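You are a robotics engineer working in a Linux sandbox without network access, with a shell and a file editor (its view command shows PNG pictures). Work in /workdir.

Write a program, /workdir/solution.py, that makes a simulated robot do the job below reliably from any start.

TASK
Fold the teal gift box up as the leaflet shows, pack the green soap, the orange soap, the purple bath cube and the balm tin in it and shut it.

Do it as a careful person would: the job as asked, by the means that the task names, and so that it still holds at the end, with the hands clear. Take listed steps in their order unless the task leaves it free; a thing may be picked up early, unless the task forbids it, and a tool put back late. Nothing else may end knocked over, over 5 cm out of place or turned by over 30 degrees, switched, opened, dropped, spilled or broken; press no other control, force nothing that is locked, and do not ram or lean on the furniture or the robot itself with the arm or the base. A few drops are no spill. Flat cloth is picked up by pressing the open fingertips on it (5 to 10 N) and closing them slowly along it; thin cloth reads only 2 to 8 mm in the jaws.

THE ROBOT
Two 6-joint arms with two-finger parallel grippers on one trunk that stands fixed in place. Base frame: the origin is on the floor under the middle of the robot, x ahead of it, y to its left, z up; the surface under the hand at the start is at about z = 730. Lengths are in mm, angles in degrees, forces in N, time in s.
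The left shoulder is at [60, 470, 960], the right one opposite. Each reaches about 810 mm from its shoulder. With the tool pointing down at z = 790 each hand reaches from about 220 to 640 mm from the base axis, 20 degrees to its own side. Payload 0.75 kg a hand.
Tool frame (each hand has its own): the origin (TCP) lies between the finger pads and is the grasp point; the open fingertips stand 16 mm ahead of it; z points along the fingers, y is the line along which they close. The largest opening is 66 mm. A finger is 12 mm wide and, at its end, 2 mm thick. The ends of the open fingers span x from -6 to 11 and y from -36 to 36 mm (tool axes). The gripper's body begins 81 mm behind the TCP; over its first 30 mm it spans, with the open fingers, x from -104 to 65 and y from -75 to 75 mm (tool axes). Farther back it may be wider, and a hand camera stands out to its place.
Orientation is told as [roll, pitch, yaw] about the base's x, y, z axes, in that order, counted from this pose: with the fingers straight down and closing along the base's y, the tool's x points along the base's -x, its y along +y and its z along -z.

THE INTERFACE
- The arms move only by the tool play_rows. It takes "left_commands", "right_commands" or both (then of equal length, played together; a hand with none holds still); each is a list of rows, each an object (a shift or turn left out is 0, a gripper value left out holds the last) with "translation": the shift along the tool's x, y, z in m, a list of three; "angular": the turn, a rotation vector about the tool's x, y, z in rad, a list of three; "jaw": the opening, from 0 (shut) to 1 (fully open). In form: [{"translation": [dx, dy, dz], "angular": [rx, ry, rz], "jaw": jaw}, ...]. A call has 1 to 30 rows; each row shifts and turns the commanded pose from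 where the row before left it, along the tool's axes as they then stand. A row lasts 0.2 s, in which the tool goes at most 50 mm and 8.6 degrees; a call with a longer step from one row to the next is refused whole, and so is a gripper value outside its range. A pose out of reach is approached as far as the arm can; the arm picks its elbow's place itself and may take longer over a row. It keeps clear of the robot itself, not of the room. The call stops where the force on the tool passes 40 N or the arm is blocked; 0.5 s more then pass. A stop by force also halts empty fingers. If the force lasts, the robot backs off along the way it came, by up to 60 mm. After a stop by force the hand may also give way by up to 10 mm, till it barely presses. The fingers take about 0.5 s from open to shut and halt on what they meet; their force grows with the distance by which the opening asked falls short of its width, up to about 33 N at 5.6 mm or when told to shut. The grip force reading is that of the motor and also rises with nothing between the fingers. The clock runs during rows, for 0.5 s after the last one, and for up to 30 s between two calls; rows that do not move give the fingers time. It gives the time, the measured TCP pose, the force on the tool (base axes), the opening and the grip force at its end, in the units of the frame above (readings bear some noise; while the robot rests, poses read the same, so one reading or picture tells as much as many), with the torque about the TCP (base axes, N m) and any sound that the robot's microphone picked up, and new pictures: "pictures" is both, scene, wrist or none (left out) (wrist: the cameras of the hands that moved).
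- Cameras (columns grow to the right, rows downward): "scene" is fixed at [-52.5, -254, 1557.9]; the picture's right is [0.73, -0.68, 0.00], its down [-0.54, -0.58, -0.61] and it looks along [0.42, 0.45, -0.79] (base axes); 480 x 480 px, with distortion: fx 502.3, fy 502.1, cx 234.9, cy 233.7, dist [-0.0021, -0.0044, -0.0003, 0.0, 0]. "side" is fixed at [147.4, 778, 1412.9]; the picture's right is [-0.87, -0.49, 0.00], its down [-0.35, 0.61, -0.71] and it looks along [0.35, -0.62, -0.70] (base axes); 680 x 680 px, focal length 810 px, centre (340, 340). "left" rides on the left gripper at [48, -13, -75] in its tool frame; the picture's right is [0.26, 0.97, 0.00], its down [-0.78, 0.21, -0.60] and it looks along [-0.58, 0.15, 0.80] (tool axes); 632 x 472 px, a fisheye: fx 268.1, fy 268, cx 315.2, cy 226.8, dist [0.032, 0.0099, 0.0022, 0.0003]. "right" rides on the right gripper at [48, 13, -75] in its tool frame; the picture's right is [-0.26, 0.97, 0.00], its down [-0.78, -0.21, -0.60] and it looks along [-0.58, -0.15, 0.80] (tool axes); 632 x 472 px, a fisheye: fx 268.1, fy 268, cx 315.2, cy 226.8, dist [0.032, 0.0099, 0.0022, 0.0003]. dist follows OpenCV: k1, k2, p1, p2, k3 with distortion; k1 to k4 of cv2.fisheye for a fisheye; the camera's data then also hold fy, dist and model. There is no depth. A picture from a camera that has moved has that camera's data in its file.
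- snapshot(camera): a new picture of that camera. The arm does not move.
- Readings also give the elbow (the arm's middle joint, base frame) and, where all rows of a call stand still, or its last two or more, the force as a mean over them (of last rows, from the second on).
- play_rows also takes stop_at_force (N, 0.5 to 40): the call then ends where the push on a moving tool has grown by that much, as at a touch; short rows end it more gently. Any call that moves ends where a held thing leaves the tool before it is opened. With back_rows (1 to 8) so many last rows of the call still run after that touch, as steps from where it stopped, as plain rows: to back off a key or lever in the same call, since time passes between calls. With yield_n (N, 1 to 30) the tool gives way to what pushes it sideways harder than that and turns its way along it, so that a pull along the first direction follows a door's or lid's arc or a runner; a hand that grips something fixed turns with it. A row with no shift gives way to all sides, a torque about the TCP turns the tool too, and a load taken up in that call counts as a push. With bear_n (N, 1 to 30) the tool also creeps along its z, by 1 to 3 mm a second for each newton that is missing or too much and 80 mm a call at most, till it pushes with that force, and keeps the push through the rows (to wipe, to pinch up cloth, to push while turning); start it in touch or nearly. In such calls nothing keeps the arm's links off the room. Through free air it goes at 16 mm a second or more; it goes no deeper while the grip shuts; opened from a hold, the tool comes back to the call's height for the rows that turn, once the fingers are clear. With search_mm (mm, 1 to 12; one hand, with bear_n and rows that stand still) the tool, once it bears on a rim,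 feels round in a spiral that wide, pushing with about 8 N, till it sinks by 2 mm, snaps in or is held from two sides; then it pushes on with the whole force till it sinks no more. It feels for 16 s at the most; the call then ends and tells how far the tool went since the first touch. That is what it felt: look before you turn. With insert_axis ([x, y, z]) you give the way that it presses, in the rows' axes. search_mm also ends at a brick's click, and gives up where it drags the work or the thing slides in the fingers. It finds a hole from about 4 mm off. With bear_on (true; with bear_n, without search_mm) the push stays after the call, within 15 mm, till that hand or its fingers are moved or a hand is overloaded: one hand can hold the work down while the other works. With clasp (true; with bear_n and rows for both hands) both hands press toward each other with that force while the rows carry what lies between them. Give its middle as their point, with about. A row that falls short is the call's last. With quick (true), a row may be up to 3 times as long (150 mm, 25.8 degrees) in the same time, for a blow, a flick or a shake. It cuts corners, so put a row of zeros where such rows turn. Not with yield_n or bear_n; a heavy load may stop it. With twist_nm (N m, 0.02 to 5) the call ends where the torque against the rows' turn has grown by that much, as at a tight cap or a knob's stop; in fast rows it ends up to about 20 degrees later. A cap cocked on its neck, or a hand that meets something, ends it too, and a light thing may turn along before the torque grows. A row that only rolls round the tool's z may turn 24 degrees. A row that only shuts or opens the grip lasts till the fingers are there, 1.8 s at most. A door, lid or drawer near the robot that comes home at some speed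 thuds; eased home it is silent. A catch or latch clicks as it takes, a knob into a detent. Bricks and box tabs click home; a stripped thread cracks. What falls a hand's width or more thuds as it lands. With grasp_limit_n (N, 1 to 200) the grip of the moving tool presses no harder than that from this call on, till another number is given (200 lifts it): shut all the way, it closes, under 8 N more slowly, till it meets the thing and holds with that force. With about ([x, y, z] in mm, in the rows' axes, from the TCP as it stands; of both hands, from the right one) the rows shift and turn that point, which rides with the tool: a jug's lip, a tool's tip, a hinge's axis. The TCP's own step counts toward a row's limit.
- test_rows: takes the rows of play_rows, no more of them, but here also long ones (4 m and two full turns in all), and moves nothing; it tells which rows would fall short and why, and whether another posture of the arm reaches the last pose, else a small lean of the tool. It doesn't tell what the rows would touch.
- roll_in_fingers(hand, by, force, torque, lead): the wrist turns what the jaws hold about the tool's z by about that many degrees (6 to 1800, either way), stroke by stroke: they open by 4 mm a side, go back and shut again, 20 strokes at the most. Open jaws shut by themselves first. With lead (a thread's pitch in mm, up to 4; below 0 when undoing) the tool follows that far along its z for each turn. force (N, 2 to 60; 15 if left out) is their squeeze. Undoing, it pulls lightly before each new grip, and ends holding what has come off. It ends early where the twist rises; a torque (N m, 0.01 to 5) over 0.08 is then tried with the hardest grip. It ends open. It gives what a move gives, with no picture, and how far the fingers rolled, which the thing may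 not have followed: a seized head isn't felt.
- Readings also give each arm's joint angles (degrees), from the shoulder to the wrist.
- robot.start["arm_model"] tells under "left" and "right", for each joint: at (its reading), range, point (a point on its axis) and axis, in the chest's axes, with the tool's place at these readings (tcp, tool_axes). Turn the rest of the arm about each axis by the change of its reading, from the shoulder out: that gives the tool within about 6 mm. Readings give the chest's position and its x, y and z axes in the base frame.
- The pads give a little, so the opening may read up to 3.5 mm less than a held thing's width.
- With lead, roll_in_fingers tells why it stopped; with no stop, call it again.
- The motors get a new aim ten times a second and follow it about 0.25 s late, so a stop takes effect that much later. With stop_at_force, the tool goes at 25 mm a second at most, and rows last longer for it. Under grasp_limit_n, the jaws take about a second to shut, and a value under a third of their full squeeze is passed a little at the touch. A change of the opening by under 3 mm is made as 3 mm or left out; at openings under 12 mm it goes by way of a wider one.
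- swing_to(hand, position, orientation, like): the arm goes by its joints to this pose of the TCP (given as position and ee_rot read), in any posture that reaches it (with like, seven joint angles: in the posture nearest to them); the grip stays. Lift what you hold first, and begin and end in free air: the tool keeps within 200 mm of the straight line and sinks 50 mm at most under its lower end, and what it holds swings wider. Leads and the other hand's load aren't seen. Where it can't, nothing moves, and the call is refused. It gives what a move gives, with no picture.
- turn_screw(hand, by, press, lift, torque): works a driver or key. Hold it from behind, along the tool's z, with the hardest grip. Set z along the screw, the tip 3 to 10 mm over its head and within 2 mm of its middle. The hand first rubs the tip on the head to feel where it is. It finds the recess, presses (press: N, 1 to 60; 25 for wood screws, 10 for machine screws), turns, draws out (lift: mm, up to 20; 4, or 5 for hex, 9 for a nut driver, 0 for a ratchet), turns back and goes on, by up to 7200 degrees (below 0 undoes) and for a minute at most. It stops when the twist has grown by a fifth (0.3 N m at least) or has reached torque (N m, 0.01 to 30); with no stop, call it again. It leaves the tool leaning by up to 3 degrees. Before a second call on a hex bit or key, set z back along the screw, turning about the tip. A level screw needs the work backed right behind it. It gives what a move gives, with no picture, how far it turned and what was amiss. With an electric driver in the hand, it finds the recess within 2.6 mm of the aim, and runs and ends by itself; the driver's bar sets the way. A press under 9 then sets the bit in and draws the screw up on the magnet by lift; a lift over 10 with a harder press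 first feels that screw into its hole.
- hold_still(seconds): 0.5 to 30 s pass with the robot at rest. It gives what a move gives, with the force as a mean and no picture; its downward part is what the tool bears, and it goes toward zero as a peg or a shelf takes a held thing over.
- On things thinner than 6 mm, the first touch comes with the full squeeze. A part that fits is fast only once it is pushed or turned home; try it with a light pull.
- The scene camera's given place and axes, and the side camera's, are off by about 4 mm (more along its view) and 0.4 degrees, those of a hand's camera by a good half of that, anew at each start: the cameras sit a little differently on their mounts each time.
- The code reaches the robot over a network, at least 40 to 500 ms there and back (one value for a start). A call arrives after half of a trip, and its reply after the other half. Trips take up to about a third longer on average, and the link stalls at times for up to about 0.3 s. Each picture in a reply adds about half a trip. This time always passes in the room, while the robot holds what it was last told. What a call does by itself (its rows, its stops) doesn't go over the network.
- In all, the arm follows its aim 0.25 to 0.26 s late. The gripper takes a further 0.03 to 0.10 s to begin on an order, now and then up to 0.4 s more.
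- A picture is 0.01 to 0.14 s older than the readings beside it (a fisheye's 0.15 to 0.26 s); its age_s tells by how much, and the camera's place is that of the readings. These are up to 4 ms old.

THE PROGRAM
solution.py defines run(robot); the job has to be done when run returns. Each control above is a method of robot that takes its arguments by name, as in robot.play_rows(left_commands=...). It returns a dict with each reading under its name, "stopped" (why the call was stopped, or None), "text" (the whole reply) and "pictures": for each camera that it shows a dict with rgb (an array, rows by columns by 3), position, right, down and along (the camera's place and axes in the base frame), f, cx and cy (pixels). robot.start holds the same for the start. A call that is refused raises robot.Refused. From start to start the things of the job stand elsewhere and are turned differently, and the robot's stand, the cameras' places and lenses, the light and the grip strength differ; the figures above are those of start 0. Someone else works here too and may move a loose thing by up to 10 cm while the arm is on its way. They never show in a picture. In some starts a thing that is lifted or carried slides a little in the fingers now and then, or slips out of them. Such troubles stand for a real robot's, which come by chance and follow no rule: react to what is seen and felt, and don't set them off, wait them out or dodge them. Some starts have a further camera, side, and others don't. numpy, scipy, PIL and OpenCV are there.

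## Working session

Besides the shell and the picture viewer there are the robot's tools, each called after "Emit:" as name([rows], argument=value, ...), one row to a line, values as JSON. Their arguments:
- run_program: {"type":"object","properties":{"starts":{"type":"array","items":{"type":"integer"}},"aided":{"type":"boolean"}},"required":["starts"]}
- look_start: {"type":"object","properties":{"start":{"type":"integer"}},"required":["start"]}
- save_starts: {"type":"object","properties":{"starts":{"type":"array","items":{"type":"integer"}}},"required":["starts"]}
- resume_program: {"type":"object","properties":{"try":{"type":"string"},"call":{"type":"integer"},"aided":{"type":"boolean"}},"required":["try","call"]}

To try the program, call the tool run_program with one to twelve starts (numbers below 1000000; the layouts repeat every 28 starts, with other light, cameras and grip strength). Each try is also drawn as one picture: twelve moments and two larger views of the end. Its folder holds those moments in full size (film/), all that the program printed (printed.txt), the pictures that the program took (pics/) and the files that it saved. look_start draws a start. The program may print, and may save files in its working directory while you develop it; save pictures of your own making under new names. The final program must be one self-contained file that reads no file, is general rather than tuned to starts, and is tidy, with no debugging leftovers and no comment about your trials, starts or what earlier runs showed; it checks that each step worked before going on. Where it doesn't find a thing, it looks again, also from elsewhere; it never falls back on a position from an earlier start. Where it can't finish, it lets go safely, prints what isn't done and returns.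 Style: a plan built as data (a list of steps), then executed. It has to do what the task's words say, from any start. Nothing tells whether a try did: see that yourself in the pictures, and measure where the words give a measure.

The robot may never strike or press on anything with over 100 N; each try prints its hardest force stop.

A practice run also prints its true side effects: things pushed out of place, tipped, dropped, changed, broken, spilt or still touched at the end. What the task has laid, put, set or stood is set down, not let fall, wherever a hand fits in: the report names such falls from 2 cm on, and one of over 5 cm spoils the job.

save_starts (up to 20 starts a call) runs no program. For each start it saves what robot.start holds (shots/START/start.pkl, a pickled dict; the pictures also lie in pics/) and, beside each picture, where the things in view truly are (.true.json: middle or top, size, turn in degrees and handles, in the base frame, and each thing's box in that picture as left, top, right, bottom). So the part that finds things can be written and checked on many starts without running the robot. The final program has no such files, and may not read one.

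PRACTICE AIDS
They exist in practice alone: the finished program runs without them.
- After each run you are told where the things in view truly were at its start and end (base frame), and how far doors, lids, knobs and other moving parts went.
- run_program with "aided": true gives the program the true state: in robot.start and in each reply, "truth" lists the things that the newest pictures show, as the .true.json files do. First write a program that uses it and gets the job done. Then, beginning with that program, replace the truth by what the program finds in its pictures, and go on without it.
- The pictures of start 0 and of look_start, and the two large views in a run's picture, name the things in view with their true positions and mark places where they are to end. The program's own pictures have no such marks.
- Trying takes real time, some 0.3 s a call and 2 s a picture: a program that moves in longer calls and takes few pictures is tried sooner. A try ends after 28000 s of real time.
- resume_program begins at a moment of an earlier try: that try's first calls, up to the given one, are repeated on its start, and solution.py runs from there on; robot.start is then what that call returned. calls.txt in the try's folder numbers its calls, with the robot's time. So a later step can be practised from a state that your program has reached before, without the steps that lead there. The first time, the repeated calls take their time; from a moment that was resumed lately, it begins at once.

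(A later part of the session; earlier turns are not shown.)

```bash
cd /workdir; cat src/d_world.py; cat dev/tail.py dev/build.py dev/tr.py
```

```text
BOX, ANGLES = slice(0, 3), slice(3, 17)
ARM = {"left": slice(17, 34), "right": slice(34, 51)}
FOUND, SURE = 0.6, 0.86  # Shares of the box's edges that a picture has to confirm: at the least, and to need no second one.
ARM_SPREAD = vec(0.8, 0.8, 1, 3, 3, 3, 2, 2, 2, 0.2, 0.2, 0.8, 0.8, 0.8, 0.25, 0.25, 0.25)


def screws(axes, points):
    """Velocity fields of turns by one degree."""
    return np.radians(np.hstack([axes, np.cross(points, axes)]))


SLIDES = np.hstack([np.zeros((3, 3)), np.eye(3)])


def lying(x, y, yaw):
    return shift(x, y, TABLE + CARD / 2) @ turn(Z, yaw)


class World:
    """A Kalman filter over the box's place, its creases and the errors of the arms' readings.

    An arm's error consists of six joint offsets, a shift and a tilt of its foot, and a passing rest.
    """

    def __init__(self, chains):
        self.chains = chains
        self.looks, self.locked = dict.fromkeys(HANDS, 0), set()
        self.x = np.zeros(51)
        self.cov = np.diag(np.r_[15, 15, 3, np.full(14, 0.2), ARM_SPREAD, ARM_SPREAD] ** 2)

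    def box(self):
        return lying(*self.x[BOX])

    def put(self, pose, mm, degrees):
        """Takes it that the box has been moved to about this pose."""
        self.x[BOX] = *pose[:2, 3], np.degrees(np.arctan2(pose[1, 0], pose[0, 0]))
        self.loosen(mm, degrees)

    def panels(self):
        return placed_panels(self.box(), self.x[ANGLES])

    def angle(self, panel):
        return self.x[2 + INDEX[panel]]

    def spread(self, panel):
        return np.sqrt(np.diag(self.cov))[2 + INDEX[panel]]

    def unsure(self):
        return [panel for panel in NAMES[1:] if self.spread(panel) > 5]

    def height(self):
        return edge_points(self.panels())[:, 2].max() - TABLE

    def crease(self, panel):
        return self.panels()[PARENT[INDEX[panel]]] @ CREASE[INDEX[panel]]

    def gap(self, points):
        """How near points come to the card."""
        poses = self.panels()
        local = (points - poses[:, None, :3, 3]) @ poses[:, :3, :3]
        outside = (local[..., :2] @ BOUNDS[:, :, :2].transpose(0, 2, 1) + BOUNDS[:, None, :, 2]).max(2)
        return np.hypot(outside.clip(0), local[..., 2]).min()

    def expect(self, panel, angle, spread):
        if panel not in self.locked:
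            i = 2 + INDEX[panel]
            self.cov[i, :] = self.cov[:, i] = 0
            self.x[i], self.cov[i, i] = angle, spread ** 2

    def lock(self, *panels):
        """Takes it that panels stand square for good."""
        for panel in panels:
            self.expect(panel, 90, 0.1)
        self.locked.update(panels)

    def attempt(self, panel, angle, spread):
        """Expects a panel at an angle, without ruling out that it stays as it is."""
        self.expect(panel, angle, max(spread, abs(angle - self.angle(panel)) / 2.5))

    def doubt(self, degrees, *panels):
        for panel in set(panels) - self.locked:
            self.cov[2 + INDEX[panel], 2 + INDEX[panel]] += degrees ** 2

    def loosen(self, mm, degrees):
        self.cov[BOX, BOX] += np.diag([mm, mm, degrees]) ** 2

    def arm_moved(self, hand, degrees):
        keep = np.exp(-degrees / 40)
        rest = slice(ARM[hand].start + 11, ARM[hand].stop)
        self.x[rest] *= keep
        self.cov[rest, :] *= keep
        self.cov[:, rest] *= keep
        self.cov[rest, rest] += np.diag(ARM_SPREAD[11:] ** 2) * (1 - keep ** 2)

    def foot(self, hand):
        error = self.x[ARM[hand]]
        return shift(*error[6:9]) @ turn((*error[9:11], 0), about=self.chains[hand].shoulder)

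    def tip(self, hand, q):
        """Where the fingertips truly are at these joint readings."""
        error = self.x[ARM[hand]]
        return displaced(self.foot(hand) @ self.chains[hand].forward(q + error[:6])[0], error[11:14], error[14:])

    def joints(self, hand, pose, q=None):
        error = self.x[ARM[hand]]
        plain = inverse(self.foot(hand)) @ displaced(pose, -error[11:14], -error[14:])
        q, miss = self.chains[hand].solve(plain, None if q is None else q + error[:6])
        return q - error[:6], miss

    def misses(self, hand, q, mount, picture, k, target, normal):
        """How far edge points lie from their targets in the picture, and how that changes with the state."""
        camera, poses = self.tip(hand, q) @ mount, self.panels()
        points = self.edges(camera)[0][k]
        miss, *moved = (((picture.pixels(apply(inverse(camera), points + 0.05 * way)) - target) * normal).sum(1)
                        for way in (0 * X, X, Y, Z))
        gradient = (np.array(moved) - miss).T / 0.05
        creases = np.array([poses[PARENT[i]] @ CREASE[i] for i in range(1, len(NAMES))])
        tip, joints, axes = self.chains[hand].forward(q)
        wrench = np.hstack([np.cross(points, gradient), gradient])
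        slopes = np.zeros((len(points), len(self.x)))
        slopes[:, BOX] = wrench @ np.vstack([SLIDES[:2], screws(Z, poses[0, :3, 3])]).T
        slopes[:, ANGLES] = wrench @ screws(creases[:, :3, 0], creases[:, :3, 3]).T * CARRIED[EDGE_OWNERS[k]]
        slopes[:, ARM[hand]] = -wrench @ np.vstack([screws(axes, joints), SLIDES, screws(np.eye(3)[:2], joints[1]),
                                                    SLIDES, screws(np.eye(3), tip[:3, 3])]).T
        return miss, slopes

    def edges(self, camera):
        """Outline points on the faces turned to the camera, with their directions and outward normals."""
        poses = self.panels()
        points, axes = edge_points(poses), poses[EDGE_OWNERS, :3, :3]
        outward, face = np.einsum("nij,nj->ni", axes, EDGE_NORMALS), axes[:, :, 2]
        points += face * (CARD / 2 * np.sign(((camera[:3, 3] - points) * face).sum(1)))[:, None]
        return points, np.cross(face, outward), outward

    def outline(self, picture, camera):
        """The edge points in view: their numbers, pixels and normals, and whether no card lies behind them."""
        points, along, outward = self.edges(camera)
        poses, axes, eye = self.panels(), camera[:3, :3], camera[:3, 3]
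        local = (points - eye) @ axes
        k = np.flatnonzero(picture.shows(local))
        pixels, normal = across(picture, local[k], along[k] @ axes, outward[k] @ axes)
        inside, on, near, far = (cast(poses, eye, picture.rays(pixels + off * normal) @ axes.T) for off in (-3, 0, 3, 6))
        distance, behind = norm(local[k]), np.minimum(near, far).min(0)
        faced = inside.argmin(0) == EDGE_OWNERS[k]
        keep = (on.min(0) > distance - 4) & np.isfinite(inside.min(0)) & (np.isinf(behind) | faced & (behind > distance + 8))
        return k[keep], pixels[keep], normal[keep], np.isinf(behind[keep])

    def match(self, picture, camera, span):
        """Edge points that the picture shows within span pixels, their places there, and the points that it should show."""
        k, pixels, normal, free = self.outline(picture, camera)
        if not len(k):
            return k, pixels, normal, k
        offsets = np.arange(-span - 3, span + 3.01, 0.5)
        track = pixels[:, None] + offsets[:, None] * normal[:, None]
        card, cyan = sample(picture.card, track), sample(picture.cyan, track)
        i = np.arange(6, len(offsets) - 6)
        fall = (cyan[:, i - 2] - cyan[:, i + 2]) / (np.maximum(cyan[:, i - 2], cyan[:, i + 2]).clip(0) + 15)
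        inside, outside = card[:, i - 6] + card[:, i - 4], card[:, i + 6] + card[:, i + 4]
        strength = np.where(free[:, None], fall * (outside < -0.8), np.abs(fall) * (np.abs(outside) > 0.3) * (span < 9))
        score = np.where((inside > 0.8) & (strength > 0.16), np.abs(cyan[:, i - 1] - cyan[:, i + 1]), 0)
        score = score * np.exp(-0.5 * (offsets[i] / (span + 1)) ** 2)
        best, found = score.argmax(1) + 6, score.max(1) > 1
        target = pixels + normal * (offsets[best] + 0.5 * step_place(cyan, best, 3))[:, None]
        hidden = (card[:, np.abs(offsets) <= 3] == 0).any(1)
        return k[found], target[found], normal[found], k[found | free & ~hidden]

    def search_place(self, picture, camera, spread):
        """Moves the box to where the outline of its well-known panels fits the picture best."""
        k, _, normal, free = self.outline(picture, camera)
        known = ~(CARRIED & (np.sqrt(np.diag(self.cov))[ANGLES] > 5)).any(1)[EDGE_OWNERS[k]] & free
        if known.sum() < 20:
            return
        stride = 1 + known.sum() // 150
        points, normal = self.edges(camera)[0][k[known]][::stride], normal[known][::stride]
        grid = np.stack(np.meshgrid(*[np.linspace(-2.8, 2.8, count) for count in (19, 19, 11)]), -1).reshape(-1, 3)
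        moves = grid * spread
        reach = 3 + 0.35 * spread[0] * picture.focus[0] / np.median(norm(points - camera[:3, 3]))
        arms = (points[:, :2] - self.x[:2]) @ (1, 1j)
        flat = arms * np.exp(1j * np.radians(moves[:, 2:])) + ((moves[:, :2] + self.x[:2]) @ (1, 1j))[:, None]
        pixels = picture.pixels(apply(inverse(camera), np.stack(np.broadcast_arrays(flat.real, flat.imag, points[:, 2]), -1)))
        blurred = cv2.GaussianBlur(picture.card, (0, 0), reach / 2)
        score = (sample(blurred, pixels - reach * normal) - sample(blurred, pixels + reach * normal)).mean(1)
        self.x[BOX] += moves[(score - 0.012 * norm(grid) ** 2).argmax()]

    def search_angle(self, picture, camera, panel):
        """Turns a panel to the angle at which its edges and its area fit the picture best."""
        i, mean, spread = 2 + INDEX[panel], self.angle(panel), self.spread(panel)
        angles = np.arange(np.clip(mean - 3 * spread, -12, 120), np.clip(mean + 3 * spread, 3, 135), 3.0)
        pixels = np.stack(np.meshgrid(*[np.arange(4, size, 7) for size in picture.card.shape[::-1]]), -1).reshape(-1, 2)
        card, rays = picture.card[pixels[:, 1], pixels[:, 0]], picture.rays(pixels) @ camera[:3, :3].T
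        moved = CARRIED[:, INDEX[panel] - 1]
        bare = (card != 0) & np.isinf(cast(self.panels(), camera[:3, 3], rays, ~moved)).all(0)
        scores = []
        for angle in angles:
            self.x[i] = angle
            k, _, _, due = self.match(picture, camera, 3)
            covered = np.isfinite(cast(self.panels(), camera[:3, 3], rays[bare], moved)).any(0)
            scores.append(2 * len(k) - len(due) + 0.25 * card[bare][covered].sum() - 2 * ((angle - mean) / spread) ** 2)
        self.x[i] = angles[np.argmax(scores)]

    def refine(self, hand, q, mount, picture, prior, spans):
        """Fits the whole state to the picture's edges; gives its covariance, the points that fit and those that should."""
        knowledge = np.linalg.inv(self.cov)
        for span in spans:
            k, target, normal, due = self.match(picture, self.tip(hand, q) @ mount, span)
            if len(k) < 12:
                return self.cov, k[:0], due
            for _ in range(2):
                miss, slopes = self.misses(hand, q, mount, picture, k, target, normal)
                weight = 0.2 / (max(0.7, span / 4) ** 2 + miss ** 2)
                total = knowledge + slopes.T @ (slopes * weight[:, None])
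                self.x = self.x - np.linalg.solve(total, slopes.T @ (weight * miss) + knowledge @ (self.x - prior))
        return np.linalg.inv(total), k[np.abs(miss) < 1.5], due

    def fit(self, hand, q, mount, picture):
        """Fits the state to a hand camera's picture, if the box is found in it.

        Gives the share of the box's edges that fit, and the panels that aren't where they were taken to be.
        """
        prior, camera = self.x.copy(), self.tip(hand, q) @ mount
        rough = self.looks[hand] < 3
        spread = np.sqrt(np.diag(self.cov)[BOX] + rough * vec(12, 12, 3) ** 2)
        if spread[:2].max() > 2.5:
            self.search_place(picture, camera, np.maximum(spread, (spread[:2].max(), spread[:2].max(), 1)))
        unsure = self.unsure()
        for panel in unsure + unsure[:-1]:
            self.search_angle(picture, camera, panel)
        spans = (30, 20, 12, 6, 3, 3) if rough or spread[0] > 14 else (12, 7, 4, 3, 3)
        cov, fitting, due = self.refine(hand, q, mount, picture, prior, spans)
        share = len(fitting) / max(len(due), 30)
        if share < FOUND:
            self.x = prior
            return share, []
        self.cov = cov
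        fitting, due = (np.bincount(EDGE_OWNERS[k], minlength=len(NAMES)) for k in (fitting, due))
        return share, [name for name, a, b in list(zip(NAMES, fitting, due))[1:] if b >= 15 and a < 0.12 * b]

    def belief(self):
        return self.x.copy(), self.cov.copy()

    def observe(self, hand, q, mount, picture, earlier=None):
        """Takes in a picture and gives the share that fits; goes back to an earlier belief if that suits it better."""
        share, astray = self.fit(hand, q, mount, picture)
        if earlier and share < SURE:
            kept, (self.x, self.cov) = self.belief(), (part.copy() for part in earlier)
            rival = self.fit(hand, q, mount, picture)
            if rival[0] > max(share + 0.05, FOUND):
                share, astray = rival
            else:
                self.x, self.cov = kept
        self.looks[hand] += share >= FOUND
        if hand == LEFT:
            self.doubt(30, *astray)
        return share

    def foresee(self, hand, q, mount, picture):
        """How many edge points a picture like this one would show from a posture, and the spreads that it would leave."""
        k, pixels, normal, free = self.outline(picture, self.tip(hand, q) @ mount)
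        if free.sum() < 12:
            return 0, np.sqrt(np.diag(self.cov))
        clear = free & (sample(picture.card, pixels[None])[0] != 0)
        slopes = self.misses(hand, q, mount, picture, k[clear], pixels[clear], normal[clear])[1]
        return clear.sum(), np.sqrt(np.diag(np.linalg.inv(np.linalg.inv(self.cov) + 0.05 * slopes.T @ slopes)))


# ---- development harness ----
import pickle, sys, os, traceback
import types
sys.modules['built'] = types.ModuleType('built')
Picture.__getstate__ = lambda s: {k: (v.astype(np.float16) if k in ('card', 'bright') else v) for k, v in s.__dict__.items() if k not in ('rgb', 'cyan')}
Picture.__setstate__ = lambda s, d: s.__dict__.update({k: (v.astype(np.float32) if k in ('card', 'bright') else v) for k, v in d.items()})
for _c in (Arm, Chain, World, Picture): _c.__module__ = 'built'; setattr(sys.modules['built'], _c.__name__, _c)
np.set_printoptions(precision=1, suppress=True, linewidth=250)
SHORT = {n: ''.join(w[0] for w in n.split()) for n in NAMES}; SHORT.update({'lid': 'lid', 'lid flap': 'flap'})
PLUMBING = {'cross', 'call', 'play', 'follow', 'move', 'stay', 'picture', 'view', 'look', 'note', 'where', '<lambda>', '<listcomp>', 'carry_out', 'execute', 'run', '<module>', 'wrapped', 'dev_carry_out'}


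FILMED = FILM.split(',') if isinstance(FILM, str) else []


def where():
    f, out = sys._getframe(), []
    while f and f.f_code.co_name != 'run':
        if f.f_code.co_name not in PLUMBING: out.append((f.f_code.co_name, f.f_lineno))
        f = f.f_back
    return '>'.join(n for n, _ in out[::-1][-3:]) + (f':{out[0][1]}' if out else '')


def rel(g, T):
    M = inverse(g.world.box()) @ T
    return f"{M[:3,3].round(0).astype(int)}{Rotation.from_matrix(M[:3,:3]@DOWN[:3,:3].T).as_euler('xyz',degrees=True).round(0).astype(int)}"


class Dev(Rig):
    def __init__(s, robot, state=None):
        s.trace = open('trace.txt', 'w', buffering=1); s.seen = []; s.robot = robot
        if state:
            s.__dict__.update(pickle.load(open(state, 'rb'))); s.note('resumed', state); return
        s.calls = 0; s.true = {}; s.fresh = {}; s.time = 0; s.step = 0; s.offset = None
        Rig.__init__(s, robot); s.take(robot.start)

    def note(s, *a): print(s.calls, f't{s.time:.0f}', *a, file=s.trace)

    def take(s, l):
        s.fresh = {}
        for t in l.get('truth') or []:
            if t['name'] == 'teal gift box': s.fresh['box'] = (t['centre'], t['yaw'], t['tilt'])
            elif 'now' in t: s.fresh[t['name'][14:]] = t['now']
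            elif 'centre' in t and 'yaw' in t: s.fresh[t['name']] = (t['centre'], t['yaw'], t['tilt'])
        s.true.update(s.fresh)

    def believed(s):
        w = s.world
        return ' '.join(f"{SHORT[n]}={w.angle(n):.0f}" + (f"/{s.fresh[n]:.0f}" if n in s.fresh and abs(s.fresh[n] - w.angle(n)) > 1.5 else '') + (f"~{w.spread(n):.0f}" if w.spread(n) > 2.5 else '')
                        for n in NAMES[1:] if (abs(w.angle(n)) > 2 or abs(s.fresh.get(n, 0)) > 2) and not (n in w.locked and abs(s.fresh.get(n, 90) - 90) < 8)) + " @%.0f %.0f %.0f" % (*w.x[:2], wrap(w.x[2]))

    def call(s, control, **k):
        l = Rig.call(s, control, **k); s.calls += 1; s.time = l.get('time', s.time) or s.time
        if l.get('pictures'): s.take(l); s.shot = list(l['pictures'].values())[0]
        odd = {k: v for k, v in l.items() if 'reach' in k or 'short' in k or 'sound' in k or 'heard' in k}
        for h, a in s.arms.items():
            if h + '_commands' in k:
                R = s.world.box()[:3, :3]
                s.note(h[0].upper(), where(), len(k[h + '_commands']), rel(s, s.tip(h)), f"e{((s.tip(h)-s.goal(h))[:3,3]@R).round(0).astype(int)} F{(a.force@R).round(0).astype(int)} w{a.width}",
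                       *(['!!', str(l['stopped'])[:110], odd] if l.get('stopped') or odd else []))
        if FILM and (control == 'hold_still' and 'shut_lid' in where() or control == 'play_rows' and where().split(':')[0].split('>')[-1] in FILMED):
            s.call('snapshot', camera=s.fixed_cameras[-1])
            s.note('   film', where(), ' '.join(f'{SHORT[n]}={s.fresh[n]:.0f}' for n in NAMES[1:] if abs(s.fresh.get(n, 0)) > 2 and abs(s.fresh[n] - 89) > 3), s.fresh.get('box'))
        return l

    def picture(s, hand):
        p = Rig.picture(s, hand); a = s.arms[hand]
        s.seen.append(dict(call=s.calls, hand=hand, q=a.q.copy(), mount=a.mount, data={k: v for k, v in s.shot.items() if k != 'rgb'}, x=s.world.x.copy(), cov=s.world.cov.copy(),
                           looks=dict(s.world.looks), true=dict(s.true), fresh=dict(s.fresh), width=a.width, where=where()))
        return p

    def look(s, hand, earlier=None):
        arm, w = s.arms[hand], s.world; picture = s.picture(hand); before = w.x[:3].copy()
        s.share = share = w.observe(hand, arm.q, arm.mount, picture, earlier); s.seen[-1].update(post=w.x.copy(), share=share); text = ''
        if 'box' in s.fresh:
            c, yaw, tilt = s.fresh['box']; d = w.x[:3] - (c[0], c[1], yaw); d[2] = wrap(d[2]); text = f' err{d}' + (f' TILT{tilt}' if tilt > 1 else '')
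            wrong = [n for n in NAMES[1:] if n in s.fresh and n not in FRONT[1:] and abs(s.fresh[n] - w.angle(n)) > 6 + 2 * w.spread(n)]
            if share >= FOUND and (wrong or s.offset is not None and norm((d - s.offset) * (1, 1, 2)) > 7): text += ' MISS'
            if share >= FOUND: s.offset = d if s.offset is None else .7 * s.offset + .3 * d
        s.note('   look', hand[0], where(), f'{share:.2f}', 'LOST' if share < FOUND else '', s.believed(), f'moved{w.x[:3]-before}' + text)
        return (picture, s.tip(hand) @ arm.mount) if share >= FOUND else None

    def save(s):
        pickle.dump({k: v for k, v in s.__dict__.items() if k not in ('robot', 'seen', 'trace', 'shot')}, open(f'state_{s.calls}.pkl', 'wb'))

    def dump(s): pickle.dump((s.world.chains, s.seen), open('seen.pkl', 'wb'))


def run(robot):
    g = Dev(robot, STATE if robot.start.get('time', 0) > 1 else None); plan = build_plan()

    def wrap_stroke(number, name, stroke):
        def wrapped(rig, *a):
            rig.step = number; rig.save(); rig.dump(); rig.note('##', name, '|', rig.believed())
            if rig.time > LIMIT: raise SystemExit
            try: stroke(rig, *a)
            except (Failed, robot.Refused) as e: rig.note('FAILED', repr(e), [f.name + ':' + str(f.lineno) for f in traceback.extract_tb(e.__traceback__)][1:]); raise
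        return wrapped
    try: execute(g, [(name, wrap_stroke(i, name, stroke), *rest) for i, (name, stroke, *rest) in enumerate(plan)][g.step:UNTIL])
    except SystemExit: print('time limit')
    except Exception: print(traceback.format_exc()[-900:])
    finally: g.note('## end', g.believed()); g.step = UNTIL or g.step; g.save(); g.dump()
"""build.py [final] [state=RUN:CALL] [until=N] [limit=S] [film=0]"""
import sys, glob
def source(): return '\n\n'.join(open(f).read() for f in sorted(glob.glob('/workdir/src/[a-z]_*.py')))
def build(args):
    o = dict(a.split('=') for a in args if '=' in a); text = source()
    if 'final' not in args:
        state = None
        if 'state' in o:
            run, call = o['state'].split(':'); state = glob.glob(f'/workdir/runs/{run}*/state_{call}.pkl')[0]
        text += f"\n\nSTATE, UNTIL, LIMIT, FILM = {state!r}, {o.get('until')}, {o.get('limit', 2600)}, {o.get('film', '').strip('0')!r}\n" + open('/workdir/dev/tail.py').read().replace('pickle.load(', 'Loader(').replace("'rb')));", "'rb')).load());") + '''

class Loader(pickle.Unpickler):
    def find_class(s, module, name): return globals()[name] if name in ('Arm', 'Chain', 'World', 'Picture') else super().find_class(module, name)
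'''
    return text
if __name__ == '__main__': open('/workdir/solution.py', 'w').write(build(sys.argv[1:]))
"""tr.py RUN_START [first last] : whole lines in a range, else a digest"""
import sys,glob,re,warnings; warnings.simplefilter("ignore")
def lines(key):
    r,s=key.split('_'); return open(glob.glob(f'/workdir/runs/{r}*_start{s}/trace.txt')[0]).read().splitlines()
def squeeze(l,last):
    out=[]
    for w in l.split():
        m=re.match(r'([a-z]+)=(-?\d+)(?:/(-?\d+))?(?:~(\d+))?$',w)
        if m:
            k=m[1]; v=int(m[2]); t=int(m[3]) if m[3] else v; sp=int(m[4] or 0)
            if abs(v-last.get(k,0))<4 and abs(v-t)<5 and sp<5: continue
            last[k]=v
        out.append(w)
    l=' '.join(out); l=re.sub(r'stopped in row (\d+) \(\w+ hand\): the (held thing left|force on the tool passed its limit at \d+).*',r'r\1 \2',l)
    l=re.sub(r'\[ +','[',l); l=re.sub(r'(stand_up|fold_front|lift_a_side|pack|turn_ears)>(?=\w)','',l); l=l.replace('approach>travel','app').replace('>travel','>tr')
    return re.sub(r'(settle|tr|app|release|withdraw|inspect|approach|grip_card):\d+',r'\1',l)
if __name__=='__main__':
    last={}; rng=list(map(int,sys.argv[2:4]))
    for l in lines(sys.argv[1]):
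        n=int(l.split()[0])
        if rng:
            if '##' in l or 'look' in l or rng[0]<=n<=rng[1]: s=squeeze(l,last)
            if rng[0]<=n<=rng[1]: print(re.sub(r' t\d+','',s,count=1))
        elif re.search('##|FAILED|LOST|MISS|TILT|force on',l):
            s=squeeze(l,last); s=re.sub(r'## (roll the front wall over and lock it|stand up the|turn in|pack the)',lambda m:'## front' if 'roll' in m[0] else '##',s); print(re.sub(r' moved\[.*?\]','',re.sub(r' t\d+','',s,count=1)))
```

```bash
cd /workdir; cat src/i_packing.py; ls runs | tail -30; ls runs/054_start18 | head -80
```

```text
# Where each item goes in the box, in the order of packing. One that the hand which takes it can't bring there
# is set down in the last slot, which both hands reach, and is moved on from there.
SLOTS = {"balm tin": (31, 34), "purple bath cube": (-31, 35), "orange soap": (31, -20), "green soap": (-31, -20)}
HANDOVER = SLOTS["green soap"]


def rim(item):
    """Points round an item's top face and their outward normals, as complex numbers."""
    length, width = ITEMS[item]
    if item == "balm tin":
        normals = np.exp(2j * np.pi * np.arange(24) / 24)
        return normals * width / 2, normals
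    shares = np.linspace(-0.8, 0.8, 6)
    points = np.r_[length / 2 + 0.5j * width * shares, length / 2 * shares + 0.5j * width]
    normals = np.repeat([1, 1j], 6)
    return np.r_[points, -points], np.r_[normals, -normals]


def fit_item(views, item, near, floor, reach=30):
    """Place and turn of an item near a point, from its colour and the edges of its top, and how well it fits."""
    half, (points, normals) = reach + 45, rim(item)
    grid = near + np.stack(np.meshgrid(*[np.arange(-half, half + 1.0)] * 2), -1)
    colours, slopes = [], []
    for view in views:
        colours.append(cv2.GaussianBlur(from_above(view, likeness(view[0], item), floor + ITEM_HEIGHT * 0.6, grid), (0, 0), 2))
        rgb = np.dstack([from_above(view, np.log(view[0].rgb[..., k] + 20), floor + ITEM_HEIGHT, grid) for k in range(3)])
        rgb = cv2.GaussianBlur(rgb, (0, 0), 1.0)
        slopes.append(np.dstack([cv2.Sobel(rgb, -1, 1, 0), cv2.Sobel(rgb, -1, 0, 1)]) / 8)
    colour, moves, best = np.mean(colours, 0), np.arange(-reach, reach + 1), (-1.0, None)

    def shifted(image, point):
        return image[np.ix_(half + round(point.imag) + moves, half + round(point.real) + moves)]

    for yaw in range(0, 1 if item == "balm tin" else 180, 3):
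        score = 0
        for point, normal in zip(points * np.exp(1j * np.radians(yaw)), normals * np.exp(1j * np.radians(yaw))):
            score = score + shifted(colour, 0.65 * point) - shifted(colour, point + 7 * normal)
            for slope in slopes:
                part = shifted(slope, point)
                score = score + np.tanh(norm(part[..., :3] * normal.real + part[..., 3:] * normal.imag) / 0.12) / len(slopes)
        if score.max() / len(points) > best[0]:
            row, column = np.unravel_index(score.argmax(), score.shape)
            best = (score.max() / len(points), vec(near[0] + moves[column], near[1] + moves[row], yaw))
    return best


def item_grip(turned, lean, behind):
    """In an item's frame, on its underside: jaws that lean about their closing line, away from where they grip."""
    along = -np.copysign(behind, lean) - 8 * sin(lean)
    return turn(Z, turned) @ shift(along, 0, 2 + 4.8 * sin(abs(lean))) @ turn(Y, lean) @ DOWN


def resting(place, floor):
    return shift(*place[:2], TABLE + floor) @ turn(Z, place[2])


def in_box(rig, place):
    return (np.abs(apply(inverse(rig.world.box()), (*place[:2], 0))[:2]) < (88, 56)).all()


def awkwardness(rig, hand, pose, opening):
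    """The cost of coming down to a pose from above; infinite where the hand would meet the box or the table's things."""
    points = apply(pose, hand_points(opening))
    gap = rig.world.gap(points)
    if gap < 2.5 or points[:len(BULK), 2].min() < TABLE + 34:
        return np.inf
    return 25 * max(0, 8 - gap) + rig.effort(hand, [shift(z=66) @ pose, shift(z=-8) @ pose], 3.5)


def slot(rig, point):
    return rig.world.box() @ shift(*point, CARD / 2)


def stopover(rig):
    """A free place on the table between the hands."""
    points = GRID[::3, ::3].reshape(-1, 2)
    room = rig.clearance[::3, ::3].ravel()
    before = apply(inverse(rig.world.box()), np.c_[points, np.zeros(len(points))])[:, 1] + 60
    cost = norm(points - (360, 0)) + 10 * (30 - room).clip(0) + 10 * (45 + before).clip(0) + 10 * (270 - points[:, 0]).clip(0)
    return resting((*points[cost.argmin()], 0), 0)


def plan_transfer(rig, item, place):
    """The hand, its grip on an item at a place, the width that it holds, and where it sets the item down with what grip."""
    length, width = ITEMS[item]
    boxed, best, least = in_box(rig, place), None, np.inf
    targets = [(slot(rig, SLOTS[item]), 0, HANDS)]
    if not boxed:
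        stops = (slot(rig, HANDOVER), 220), (stopover(rig), 700)
        targets += [(stop, detour, [RIGHT]) for stop, detour in stops if norm(stop[:2, 3] - place[:2]) > 40]
    for target, detour, hands in targets:
        for lean, hand, side, turned in product(np.arange(0.5, 38, 3), hands, (1, -1), range(0, 360, 30 if item == "balm tin" else 90)):
            held, behind = (length, 0) if turned % 180 else (width, (length - width) / 2)
            cost = detour + 6 * lean + 10 * (held - width)
            if cost < least:
                grip = item_grip(turned, side * lean, behind)
                cost += awkwardness(rig, hand, resting(place, CARD if boxed else BOARD) @ grip, held + 14)
            if cost < least:
                setting = item_grip(-90 * side, side * lean, behind)
                cost += awkwardness(rig, hand, target @ setting, held + 11)
            if cost < least:
                best, least = (hand, grip, held, target, setting), cost
    return best


def spot_item(rig, view, item, near=None, reach=30):
    """How well an item's shape fits in a hand's view, and its place; the fit is 0 where not even its colour shows."""
    clear, point = find_item([view], item, near)
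    fit, place = fit_item([view], item, point, TABLE + (CARD if in_box(rig, point) else BOARD), reach)
    return fit * (clear > 0.06), place


def locate(rig, item):
    """Finds an item, from the fixed cameras and from the right hand; one that is seen but doesn't lie flat is a last resort."""
    views, tried, best = rig.fixed_views(), [], (0.0, None)
    spots = [rig.places[item], np.median(list(rig.places.values()), 0), vec(330, 40), vec(330, -240), vec(460, -200), vec(460, 0)]
    while spots and best[0] < 0.75:
        clear, point = find_item(views, item)
        tried.append(point if clear > 0.1 and all(norm(point - other) > 40 for other in tried) else spots.pop(0))
        hover(rig, RIGHT, tried[-1] - (55, 0), 170)
        views.append(rig.view(RIGHT))
        best = max(best, spot_item(rig, views[-1], item), key=lambda found: found[0])
    if best[0] < 0.66:
        raise Failed(f"the {item} isn't found")
    rig.places[item] = best[1][:2]
    return best[1]


def take(rig, hand, item, place, grip, held):
    """Looks at an item from close by, feels for what it lies on and grips it."""
    floor = CARD if in_box(rig, place) else BOARD
    rig.travel(hand, resting(place, 66) @ grip, 100 if hand == RIGHT else rig.world.height() + 50, jaw=OPEN)
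    fit, found = spot_item(rig, rig.view(hand), item, place[:2], 14)
    if fit < 0.6 or norm(found[:2] - place[:2]) > 25:
        raise Failed(f"the {item} isn't where it was")
    period = {"balm tin": 1, "purple bath cube": 90}.get(item, 180)
    found[2] = place[2] + (found[2] - place[2] + period / 2) % period - period / 2
    rig.move(hand, resting(found, 56) @ grip, jaw=held + 14 if fit > 0.85 or floor == CARD else OPEN, grasp_limit_n=200)
    rig.settle(hand, lambda: resting(found, floor + 22) @ grip)
    rig.move(hand, resting(found, 0 if floor == BOARD else floor) @ grip, step=4, hold=2)
    felt = (rig.tip(hand) - resting(found, -2) @ grip)[2, 3]
    if felt > 16:
        raise Failed(f"a finger has landed on the {item}")
    if floor == BOARD and felt > 5:
        rig.move(hand, resting(found, BOARD) @ grip, hold=1)
    rig.stay(hand, jaw=0, hold=5, grasp_limit_n=12)
    if not 12 < rig.arms[hand].width < 56:
        raise Failed(f"the {item} isn't in the jaws")


def set_down(rig, hand, item, target, grip):
    """Carries a held item to a place, sees how it sits in the jaws, lowers it until it rests and lets go."""
    arm = rig.arms[hand]
    rig.travel(hand, shift(z=66) @ target @ grip, 72)
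    if arm.width < 12:
        raise Failed(f"the {item} has slipped out")
    held = rig.tip(hand) @ inverse(grip)
    fit, found = fit_item([rig.view(hand)], item, held[:2, 3], held[2, 3], 14)
    along = np.cross(grip[:3, 1], Z)
    slid = apply(inverse(held), (*found[:2], held[2, 3])) @ along * (fit > 0.75)
    for share in (1.0, 0.7, 0.4, 0.0):
        pose = target @ shift(*-share * slid * along) @ grip
        if np.isfinite(awkwardness(rig, hand, pose, arm.width + 11)):
            break
    rig.settle(hand, lambda: shift(z=24) @ pose, 3)
    rig.move(hand, shift(z=-1) @ pose, step=4, hold=2)
    rig.release(hand, min(OPEN, arm.width + 12))
    rig.move(hand, shift(z=66) @ pose, step=15)
    rig.release(hand, OPEN)


def pack(rig, item):
    """Takes an item, sets it down in the box or on its way there, and looks where it lies."""
    place, rig.handed_over = rig.handed_over, None
    if place is None:
        rig.park(LEFT)
        place = locate(rig, item)
    transfer = plan_transfer(rig, item, place)
    if in_box(rig, place) and (not transfer or rig.stances[item] >= 4):
        rig.packed.add(item)
        return
    if not transfer:
        raise Failed(f"neither arm can take the {item} to the box")
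    hand, grip, held, target, setting = transfer
    rig.stances[item] += 1
    take(rig, hand, item, place, grip, held)
    origin = rig.goal(hand) @ inverse(grip)
    try:
        set_down(rig, hand, item, target, setting)
    except Failed:
        if 12 < rig.arms[hand].width < 56 and rig.arms[hand].grip > 4:
            set_down(rig, hand, item, origin, grip)
        raise
    rig.world.loosen(3, 1)
    fit, found = spot_item(rig, rig.look(hand) or rig.view(hand), item, target[:2, 3], 14)
    if fit > 0.6 and norm(slot(rig, SLOTS[item])[:2, 3] - found[:2]) < 16:
        rig.packed.add(item)
    elif fit > 0.6:
        rig.handed_over = found
050_start43
050_start47
050_start49
051_start10
051_start11
051_start12
051_start14
051_start16
051_start25
051_start6
051_start7
051_start8
051_start9
052_start6
053_start10
053_start11
053_start12
053_start14
053_start6
053_start7
053_start8
053_start9
054_start13
054_start15
054_start16
054_start17
054_start18
054_start19
054_start20
054_start21
calls.txt
film
film.png
pics
printed.txt
seen.pkl
solution.py
state_0.pkl
state_10.pkl
state_112.pkl
state_170.pkl
state_191.pkl
state_208.pkl
state_224.pkl
state_240.pkl
state_25.pkl
state_272.pkl
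state_284.pkl
state_324.pkl
state_353.pkl
state_366.pkl
state_39.pkl
state_396.pkl
state_417.pkl
state_433.pkl
state_448.pkl
state_469.pkl
state_484.pkl
state_498.pkl
state_550.pkl
state_571.pkl
state_591.pkl
state_610.pkl
state_625.pkl
state_645.pkl
state_66.pkl
state_742.pkl
state_83.pkl
state_98.pkl
trace.txt
```

```bash
cd /workdir; python3 dev/tr.py 054_18 640 745; echo; grep -n '##' runs/054_start21/trace.txt | tail -4
```

```text
640 R set_down>settle 7 [-31 -5 28][0 -18 90] e[0 -1 0] F[-7 -15 4] w32.3
641 R set_down:1966 9 [-31 -4 4][0 -18 90] e[0 0 0] F[-6 -11 4] w32.3
642 R set_down>release 2 [-30 -2 4][0 -19 90] e[1 2 1] F[4 7 2] w44.5
643 R set_down:1968 5 [-32 -4 69][0 -18 90] e[-1 0 -1] F[0 -1 -5] w44.5
644 R set_down>release 2 [-30 -3 74][0 -19 90] e[1 1 3] F[11 21 -3] w66.0
645 look r pack:1995 0.86 @342 117 1 moved[0.4 0.5 -0. ] err[3.5 -0. -0.2]
645 ## shut the lid | @342 117 1
646 R app>park:894 17 [-38 -407 201][0 0 -1] e[-1 -1 2] F[7 5 1] w66.0
647 L pinch>app 19 [90 -1 79][0 0 -90] e[-1 -1 0] F[2 -2 4] w23.5
648 look l carry>pinch>approach 0.98 @341 116 1 moved[-0.2 -0.6 -0.1] err[3.3 -0.6 -0.3]
649 L make_room>carry>pinch:1151 1 [90 0 78][0 0 -90] e[-1 0 -1] F[-2 4 3] w23.5
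650 L carry>pinch>settle 7 [90 0 33][0 0 -90] e[-1 0 0] F[3 -2 4] w23.5
651 L make_room>carry>pinch:1161 2 [90 0 32][0 0 -90] e[-1 0 -1] F[-2 3 7] w1.0
652 L carry>pinch>grip_card 1 [90 0 32][0 0 -90] e[-1 0 -1] F[-4 3 6] w1.0
653 L tuck_flap>make_room>carry:1239 7 [91 65 32][0 0 -90] e[0 0 -3] F[11 -10 -5] w1.0
654 L make_room>carry>release 2 [91 0 32][0 0 -90] e[-1 0 -2] F[7 -6 -6] w25.8
655 L make_room>carry>withdraw 8 [92 0 176][0 0 -91] e[1 1 -2] F[0 0 -6] w25.8
656 L make_room>inspect>tr 11 [-80 132 189][0 0 -90] e[1 0 1] F[8 -6 1] w66.0
657 look l tuck_flap>make_room>inspect 0.77 @342 184 1 moved[1.2 1.3 0.6] err[6.1 0.6 0.1]
658 L make_room>inspect>tr 7 [-2 53 186][0 0 -91] e[-1 1 -1] F[-7 8 -2] w66.0
659 look l tuck_flap>make_room>inspect 0.91 @341 183 1 moved[-0.6 -0.4 -0.2] err[5.5 0.1 -0.1]
660 L app>park:894 16 [-7 247 200][0 0 -1] e[1 0 1] F[10 0 0] w66.0
661 R hold_front>app 30 [-76 -96 98][-44 -14 166] e[0 -1 -1] F[-4 -8 5] w66.0
662 R hold_front>app 2 [-75 -94 85][-44 -14 166] e[1 1 1] F[2 1 4] w66.0
663 look r tuck_flap>hold_front>approach 0.86 @341 183 1 moved[-0.7 0.1 -0. ] err[4.7 0.2 -0.1]
664 R shut_lid>tuck_flap>hold_front:1683 1 [-76 -78 66][-44 -14 166] e[0 -1 -1] F[-2 -7 4] w32.0
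665 film shut_lid>tuck_flap>hold_front:1683 ([336.0, 183.0, 731.0], 1.0, 0)
666 R tuck_flap>hold_front>settle 4 [-76 -66 55][-44 -14 166] e[0 -1 -1] F[-4 -10 5] w32.0
667 R shut_lid>tuck_flap>hold_front:1685 5 [-76 -56 45][-44 -14 166] e[0 0 -1] F[-4 -10 5] w32.0
668 film shut_lid>tuck_flap>hold_front:1685 ([336.0, 183.0, 731.0], 1.0, 0)
669 R shut_lid>tuck_flap>hold_front:1686 3 [-76 -55 44][-44 -14 166] e[0 1 -2] F[-2 -4 6] w17.0
670 film shut_lid>tuck_flap>hold_front:1686 ([343.0, 175.0, 731.0], -7.0, 0)
671 R shut_lid>tuck_flap>hold_front:1687 3 [-75 -54 44][-44 -14 166] e[1 1 -2] F[0 0 12] w16.0
672 film shut_lid>tuck_flap>hold_front:1687 ([344.0, 174.0, 731.0], -8.0, 0)
673 L shut_lid>tuck_flap>tr 16 [61 238 73][-50 0 0] e[-2 0 -2] F[-1 1 5] w0.0
674 L shut_lid>tuck_flap:1749 5 [62 194 85][-50 0 0] e[-1 0 -1] F[10 3 -7] w0.0
675 film shut_lid>tuck_flap:1749 ([344.0, 174.0, 731.0], -8.0, 0)
676 L shut_lid>tuck_flap:1754 8 [66 116 144][-50 -1 0] e[3 2 6] F[-3 6 3] w0.0
677 film shut_lid>tuck_flap:1754 bw=56 lid=8 ([345.0, 170.0, 731.0], -11.0, 0)
678 L shut_lid>tuck_flap:1754 8 [62 39 134][-48 0 0] e[-1 0 -2] F[-8 3 2] w0.0
679 film shut_lid>tuck_flap:1754 bw=76 lid=19 ([346.0, 168.0, 731.0], -12.0, 0)
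680 L shut_lid>tuck_flap:1754 8 [63 2 103][-44 0 0] e[0 1 -1] F[-10 5 4] w0.0
681 film shut_lid>tuck_flap:1754 lid=32 ([346.0, 168.0, 731.0], -12.0, 0)
682 L shut_lid>tuck_flap:1757 5 [63 -18 121][-44 0 0] e[0 1 -2] F[0 2 -7] w57.5
683 film shut_lid>tuck_flap:1757 lid=37 ([347.0, 165.0, 731.0], -14.0, 0)
684 L shut_lid>tuck_flap:1760 16 [63 -15 102][6 0 0] e[0 0 0] F[-9 10 1] w34.7
685 film shut_lid>tuck_flap:1760 lid=54 ([348.0, 165.0, 731.0], -14.0, 0)
686 L shut_lid>tuck_flap:1761 6 [65 -18 98][20 0 -1] e[2 6 14] F[-18 24 20] w30.9
687 film shut_lid>tuck_flap:1761 lid=65 flap=25 ([348.0, 165.0, 731.0], -14.0, 0)
688 L shut_lid>tuck_flap:1762 5 [66 -17 99][23 0 -1] e[3 11 34] F[7 -8 8] w33.3 !! r3 force on the tool passed its limit at 40
689 film shut_lid>tuck_flap:1762 ([349.0, 165.0, 731.0], -14.0, 0)
690 R shut_lid>tuck_flap>recover:800 3 [-75 -57 44][-44 -14 166] e[1 -2 -2] F[8 13 0] w15.0
690 FAILED Failed('the left arm was stopped') ['shut_lid:1787', 'tuck_flap:1762', 'follow:847']
691 L regain>let_go:2030 3 [67 -16 101][23 0 -2] e[2 4 2] F[-2 4 0] w45.9
692 L regain>let_go>withdraw 6 [64 -32 161][22 -1 -1] e[-1 -2 2] F[-5 7 -3] w47.9 !! r6 held thing left
693 R let_go>withdraw>recover:800 3 [-78 -60 38][-43 -14 166] e[-2 -5 -8] F[-6 -10 6] w12.6
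694 L regain>let_go>withdraw 2 [67 -31 167][22 0 -1] e[2 -1 7] F[-4 4 -7] w47.9
695 R regain>let_go:2030 3 [-77 -58 40][-44 -15 166] e[0 2 2] F[2 3 -3] w30.6
696 R regain>let_go>withdraw 8 [-76 -78 165][-44 -14 166] e[1 0 5] F[-2 -1 -6] w30.3
697 L regain>park:894 16 [-6 247 201][-1 -1 -1] e[1 0 2] F[1 -1 5] w66.0
698 R regain>park:894 28 [-39 -473 203][1 0 -1] e[-1 0 4] F[8 5 0] w65.6
699 L regain>inspect>tr 16 [-1 53 222][0 0 -91] e[0 1 1] F[-7 8 -2] w66.0
700 look l regain>inspect 0.00 LOST bw=55/38~15 lid=45/32~18 flap=45/36~15 @341 183 1 moved[0. 0. 0.] err[42.7 -240.8 41.9]
701 L regain>inspect>tr 8 [79 52 252][0 0 -91] e[0 0 1] F[-9 7 -4] w66.0
702 look l regain>inspect 0.00 LOST bw=55/38~17 lid=45/32~20 flap=45/36~17 @341 183 1 moved[0. 0. 0.] err[42.7 -240.8 41.9]
703 L regain>inspect>tr 16 [-31 98 261][0 0 -1] e[1 -1 1] F[7 -6 2] w66.0
704 look l regain>inspect 0.00 LOST bw=55~19 lid=45/32~21 flap=45/36~19 @341 183 1 moved[0. 0. 0.] err[42.7 -240.8 41.9]
705 L regain>inspect>tr 17 [81 68 259][0 0 89] e[0 0 0] F[-10 6 -5] w66.0
706 look l regain>inspect 0.06 LOST bw=55/38~20 lid=45/32~23 flap=45/36~20 @341 183 1 moved[0. 0. 0.] err[42.7 -240.8 41.9]
707 L regain>park:894 20 [-7 246 199][0 0 -1] e[0 -1 0] F[0 -1 4] w66.0
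708 L regain>inspect>tr 16 [-1 52 221][0 0 -91] e[0 0 0] F[-7 7 -2] w66.0
709 look l regain>inspect 0.00 LOST bw=55/38~22 lid=45/32~24 flap=45/36~22 @341 183 1 moved[0. 0. 0.] err[42.7 -240.8 41.9]
710 L regain>inspect>tr 8 [80 53 250][0 0 -91] e[0 1 -1] F[-9 6 -4] w66.0
711 look l regain>inspect 0.00 LOST bw=55/38~23 lid=45/32~25 flap=45/36~23 @341 183 1 moved[0. 0. 0.] err[42.7 -240.8 41.9]
712 L regain>inspect>tr 16 [-31 98 260][0 0 -1] e[1 -1 1] F[8 -6 2] w66.0
713 look l regain>inspect 0.37 LOST bw=55~25 lid=45/32~27 flap=45/36~25 @341 183 1 moved[0. 0. 0.] err[42.7 -240.8 41.9]
714 L regain>inspect>tr 17 [80 69 258][0 0 89] e[-1 1 -1] F[-10 6 -4] w66.0
715 look l regain>inspect 0.21 LOST bw=55/38~26 lid=45/32~28 flap=45/36~26 @341 183 1 moved[0. 0. 0.] err[42.7 -240.8 41.9]
716 L regain>park:894 20 [-6 248 198][0 0 -1] e[1 1 -1] F[0 -1 5] w66.0
717 L regain>inspect>tr 16 [-2 52 221][0 0 -91] e[-1 0 0] F[-7 7 -2] w66.0
718 look l regain>inspect 0.00 LOST bw=55/38~27 lid=45/32~29 flap=45/36~27 @341 183 1 moved[0. 0. 0.] err[42.7 -240.8 41.9]
719 L regain>inspect>tr 8 [79 52 251][0 0 -91] e[0 0 0] F[-11 7 -4] w66.0
720 look l regain>inspect 0.00 LOST bw=55/38~28 lid=45/32~30 flap=45/36~28 @341 183 1 moved[0. 0. 0.] err[42.7 -240.8 41.9]
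721 L regain>inspect>tr 16 [-31 100 260][0 0 -1] e[1 0 1] F[10 -6 2] w66.0
722 look l regain>inspect 0.47 LOST bw=55~29 lid=45/32~31 flap=45/36~29 @341 183 1 moved[0. 0. 0.] err[42.7 -240.8 41.9]
723 L regain>inspect>tr 17 [80 68 258][0 0 89] e[0 0 -1] F[-9 5 -2] w66.0
724 look l regain>inspect 0.20 LOST bw=55/38~30 lid=45/32~32 flap=45/36~30 @341 183 1 moved[0. 0. 0.] err[42.7 -240.8 41.9]
725 L regain>park:894 20 [-6 247 199][0 0 -1] e[1 0 0] F[-1 0 5] w66.0
726 L regain>inspect>tr 16 [-2 53 221][0 0 -91] e[-1 1 0] F[-7 6 -1] w66.0
727 look l regain>inspect 0.00 LOST bw=55/38~32 lid=45/32~33 flap=45/36~32 @341 183 1 moved[0. 0. 0.] err[42.7 -240.8 41.9]
728 L regain>inspect>tr 8 [80 53 249][0 0 -91] e[0 1 -2] F[-11 5 -4] w66.0
729 look l regain>inspect 0.00 LOST bw=55/38~33 lid=45/32~34 flap=45/36~33 @341 183 1 moved[0. 0. 0.] err[42.7 -240.8 41.9]
730 L regain>inspect>tr 16 [-31 99 260][0 0 -1] e[1 -1 1] F[9 -6 2] w66.0
731 look l regain>inspect 0.46 LOST bw=55~33 lid=45/32~35 flap=45/36~33 @341 183 1 moved[0. 0. 0.] err[42.7 -240.8 41.9]
732 L regain>inspect>tr 17 [80 68 258][0 0 89] e[-1 0 -1] F[-10 6 -4] w66.0
733 look l regain>inspect 0.14 LOST bw=55/38~34 lid=45/32~36 flap=45/36~34 @341 183 1 moved[0. 0. 0.] err[42.7 -240.8 41.9]
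734 L regain>park:894 20 [-6 247 200][0 0 -1] e[1 0 1] F[1 0 6] w66.0
735 L regain>inspect>tr 16 [-1 53 220][0 0 -91] e[-1 1 -1] F[-7 8 -3] w66.0
736 look l regain>inspect 0.00 LOST bw=55/38~35 lid=45/32~37 flap=45/36~35 @341 183 1 moved[0. 0. 0.] err[42.7 -240.8 41.9]
737 L regain>inspect>tr 8 [79 52 250][0 0 -91] e[0 0 -1] F[-10 6 -5] w66.0
738 look l regain>inspect 0.00 LOST bw=55/38~36 lid=45/32~38 flap=45/36~36 @341 183 1 moved[0. 0. 0.] err[42.7 -240.8 41.9]
739 L regain>inspect>tr 16 [-31 99 260][0 0 -1] e[1 0 1] F[9 -6 3] w66.0
740 look l regain>inspect 0.48 LOST bw=55~37 lid=45/32~38 flap=45/36~37 @341 183 1 moved[0. 0. 0.] err[42.7 -240.8 41.9]
741 L regain>inspect>tr 17 [81 67 259][0 0 89] e[0 -1 0] F[-10 5 -4] w66.0
742 look l regain>inspect 0.15 LOST bw=55/38~38 lid=45/32~39 flap=45/36~38 @341 183 1 moved[0. 0. 0.] err[42.7 -240.8 41.9]
742 ## end bw=55/38~39 lid=45/32~40 flap=45/36~39 @341 183 1

699:697 t1346 ## pack the orange soap | rbe=87 lbe=86 bw=38 flap=41 rlw=90 llw=95 @342 114 1
713:712 t1375 ## pack the green soap | rbe=87 lbe=86 bw=38 flap=41 rlw=90 llw=95 @345 113 2
730:733 t1417 ## shut the lid | rbe=87 lbe=86 bw=38 flap=41 rlw=90 llw=95 @342 113 1
790:794 t1521 ## end rbe=87 lbe=86/90 bw=87 lid=92/95 flap=88/84~3 rlw=90 llw=95/92 @347 176 -1
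```

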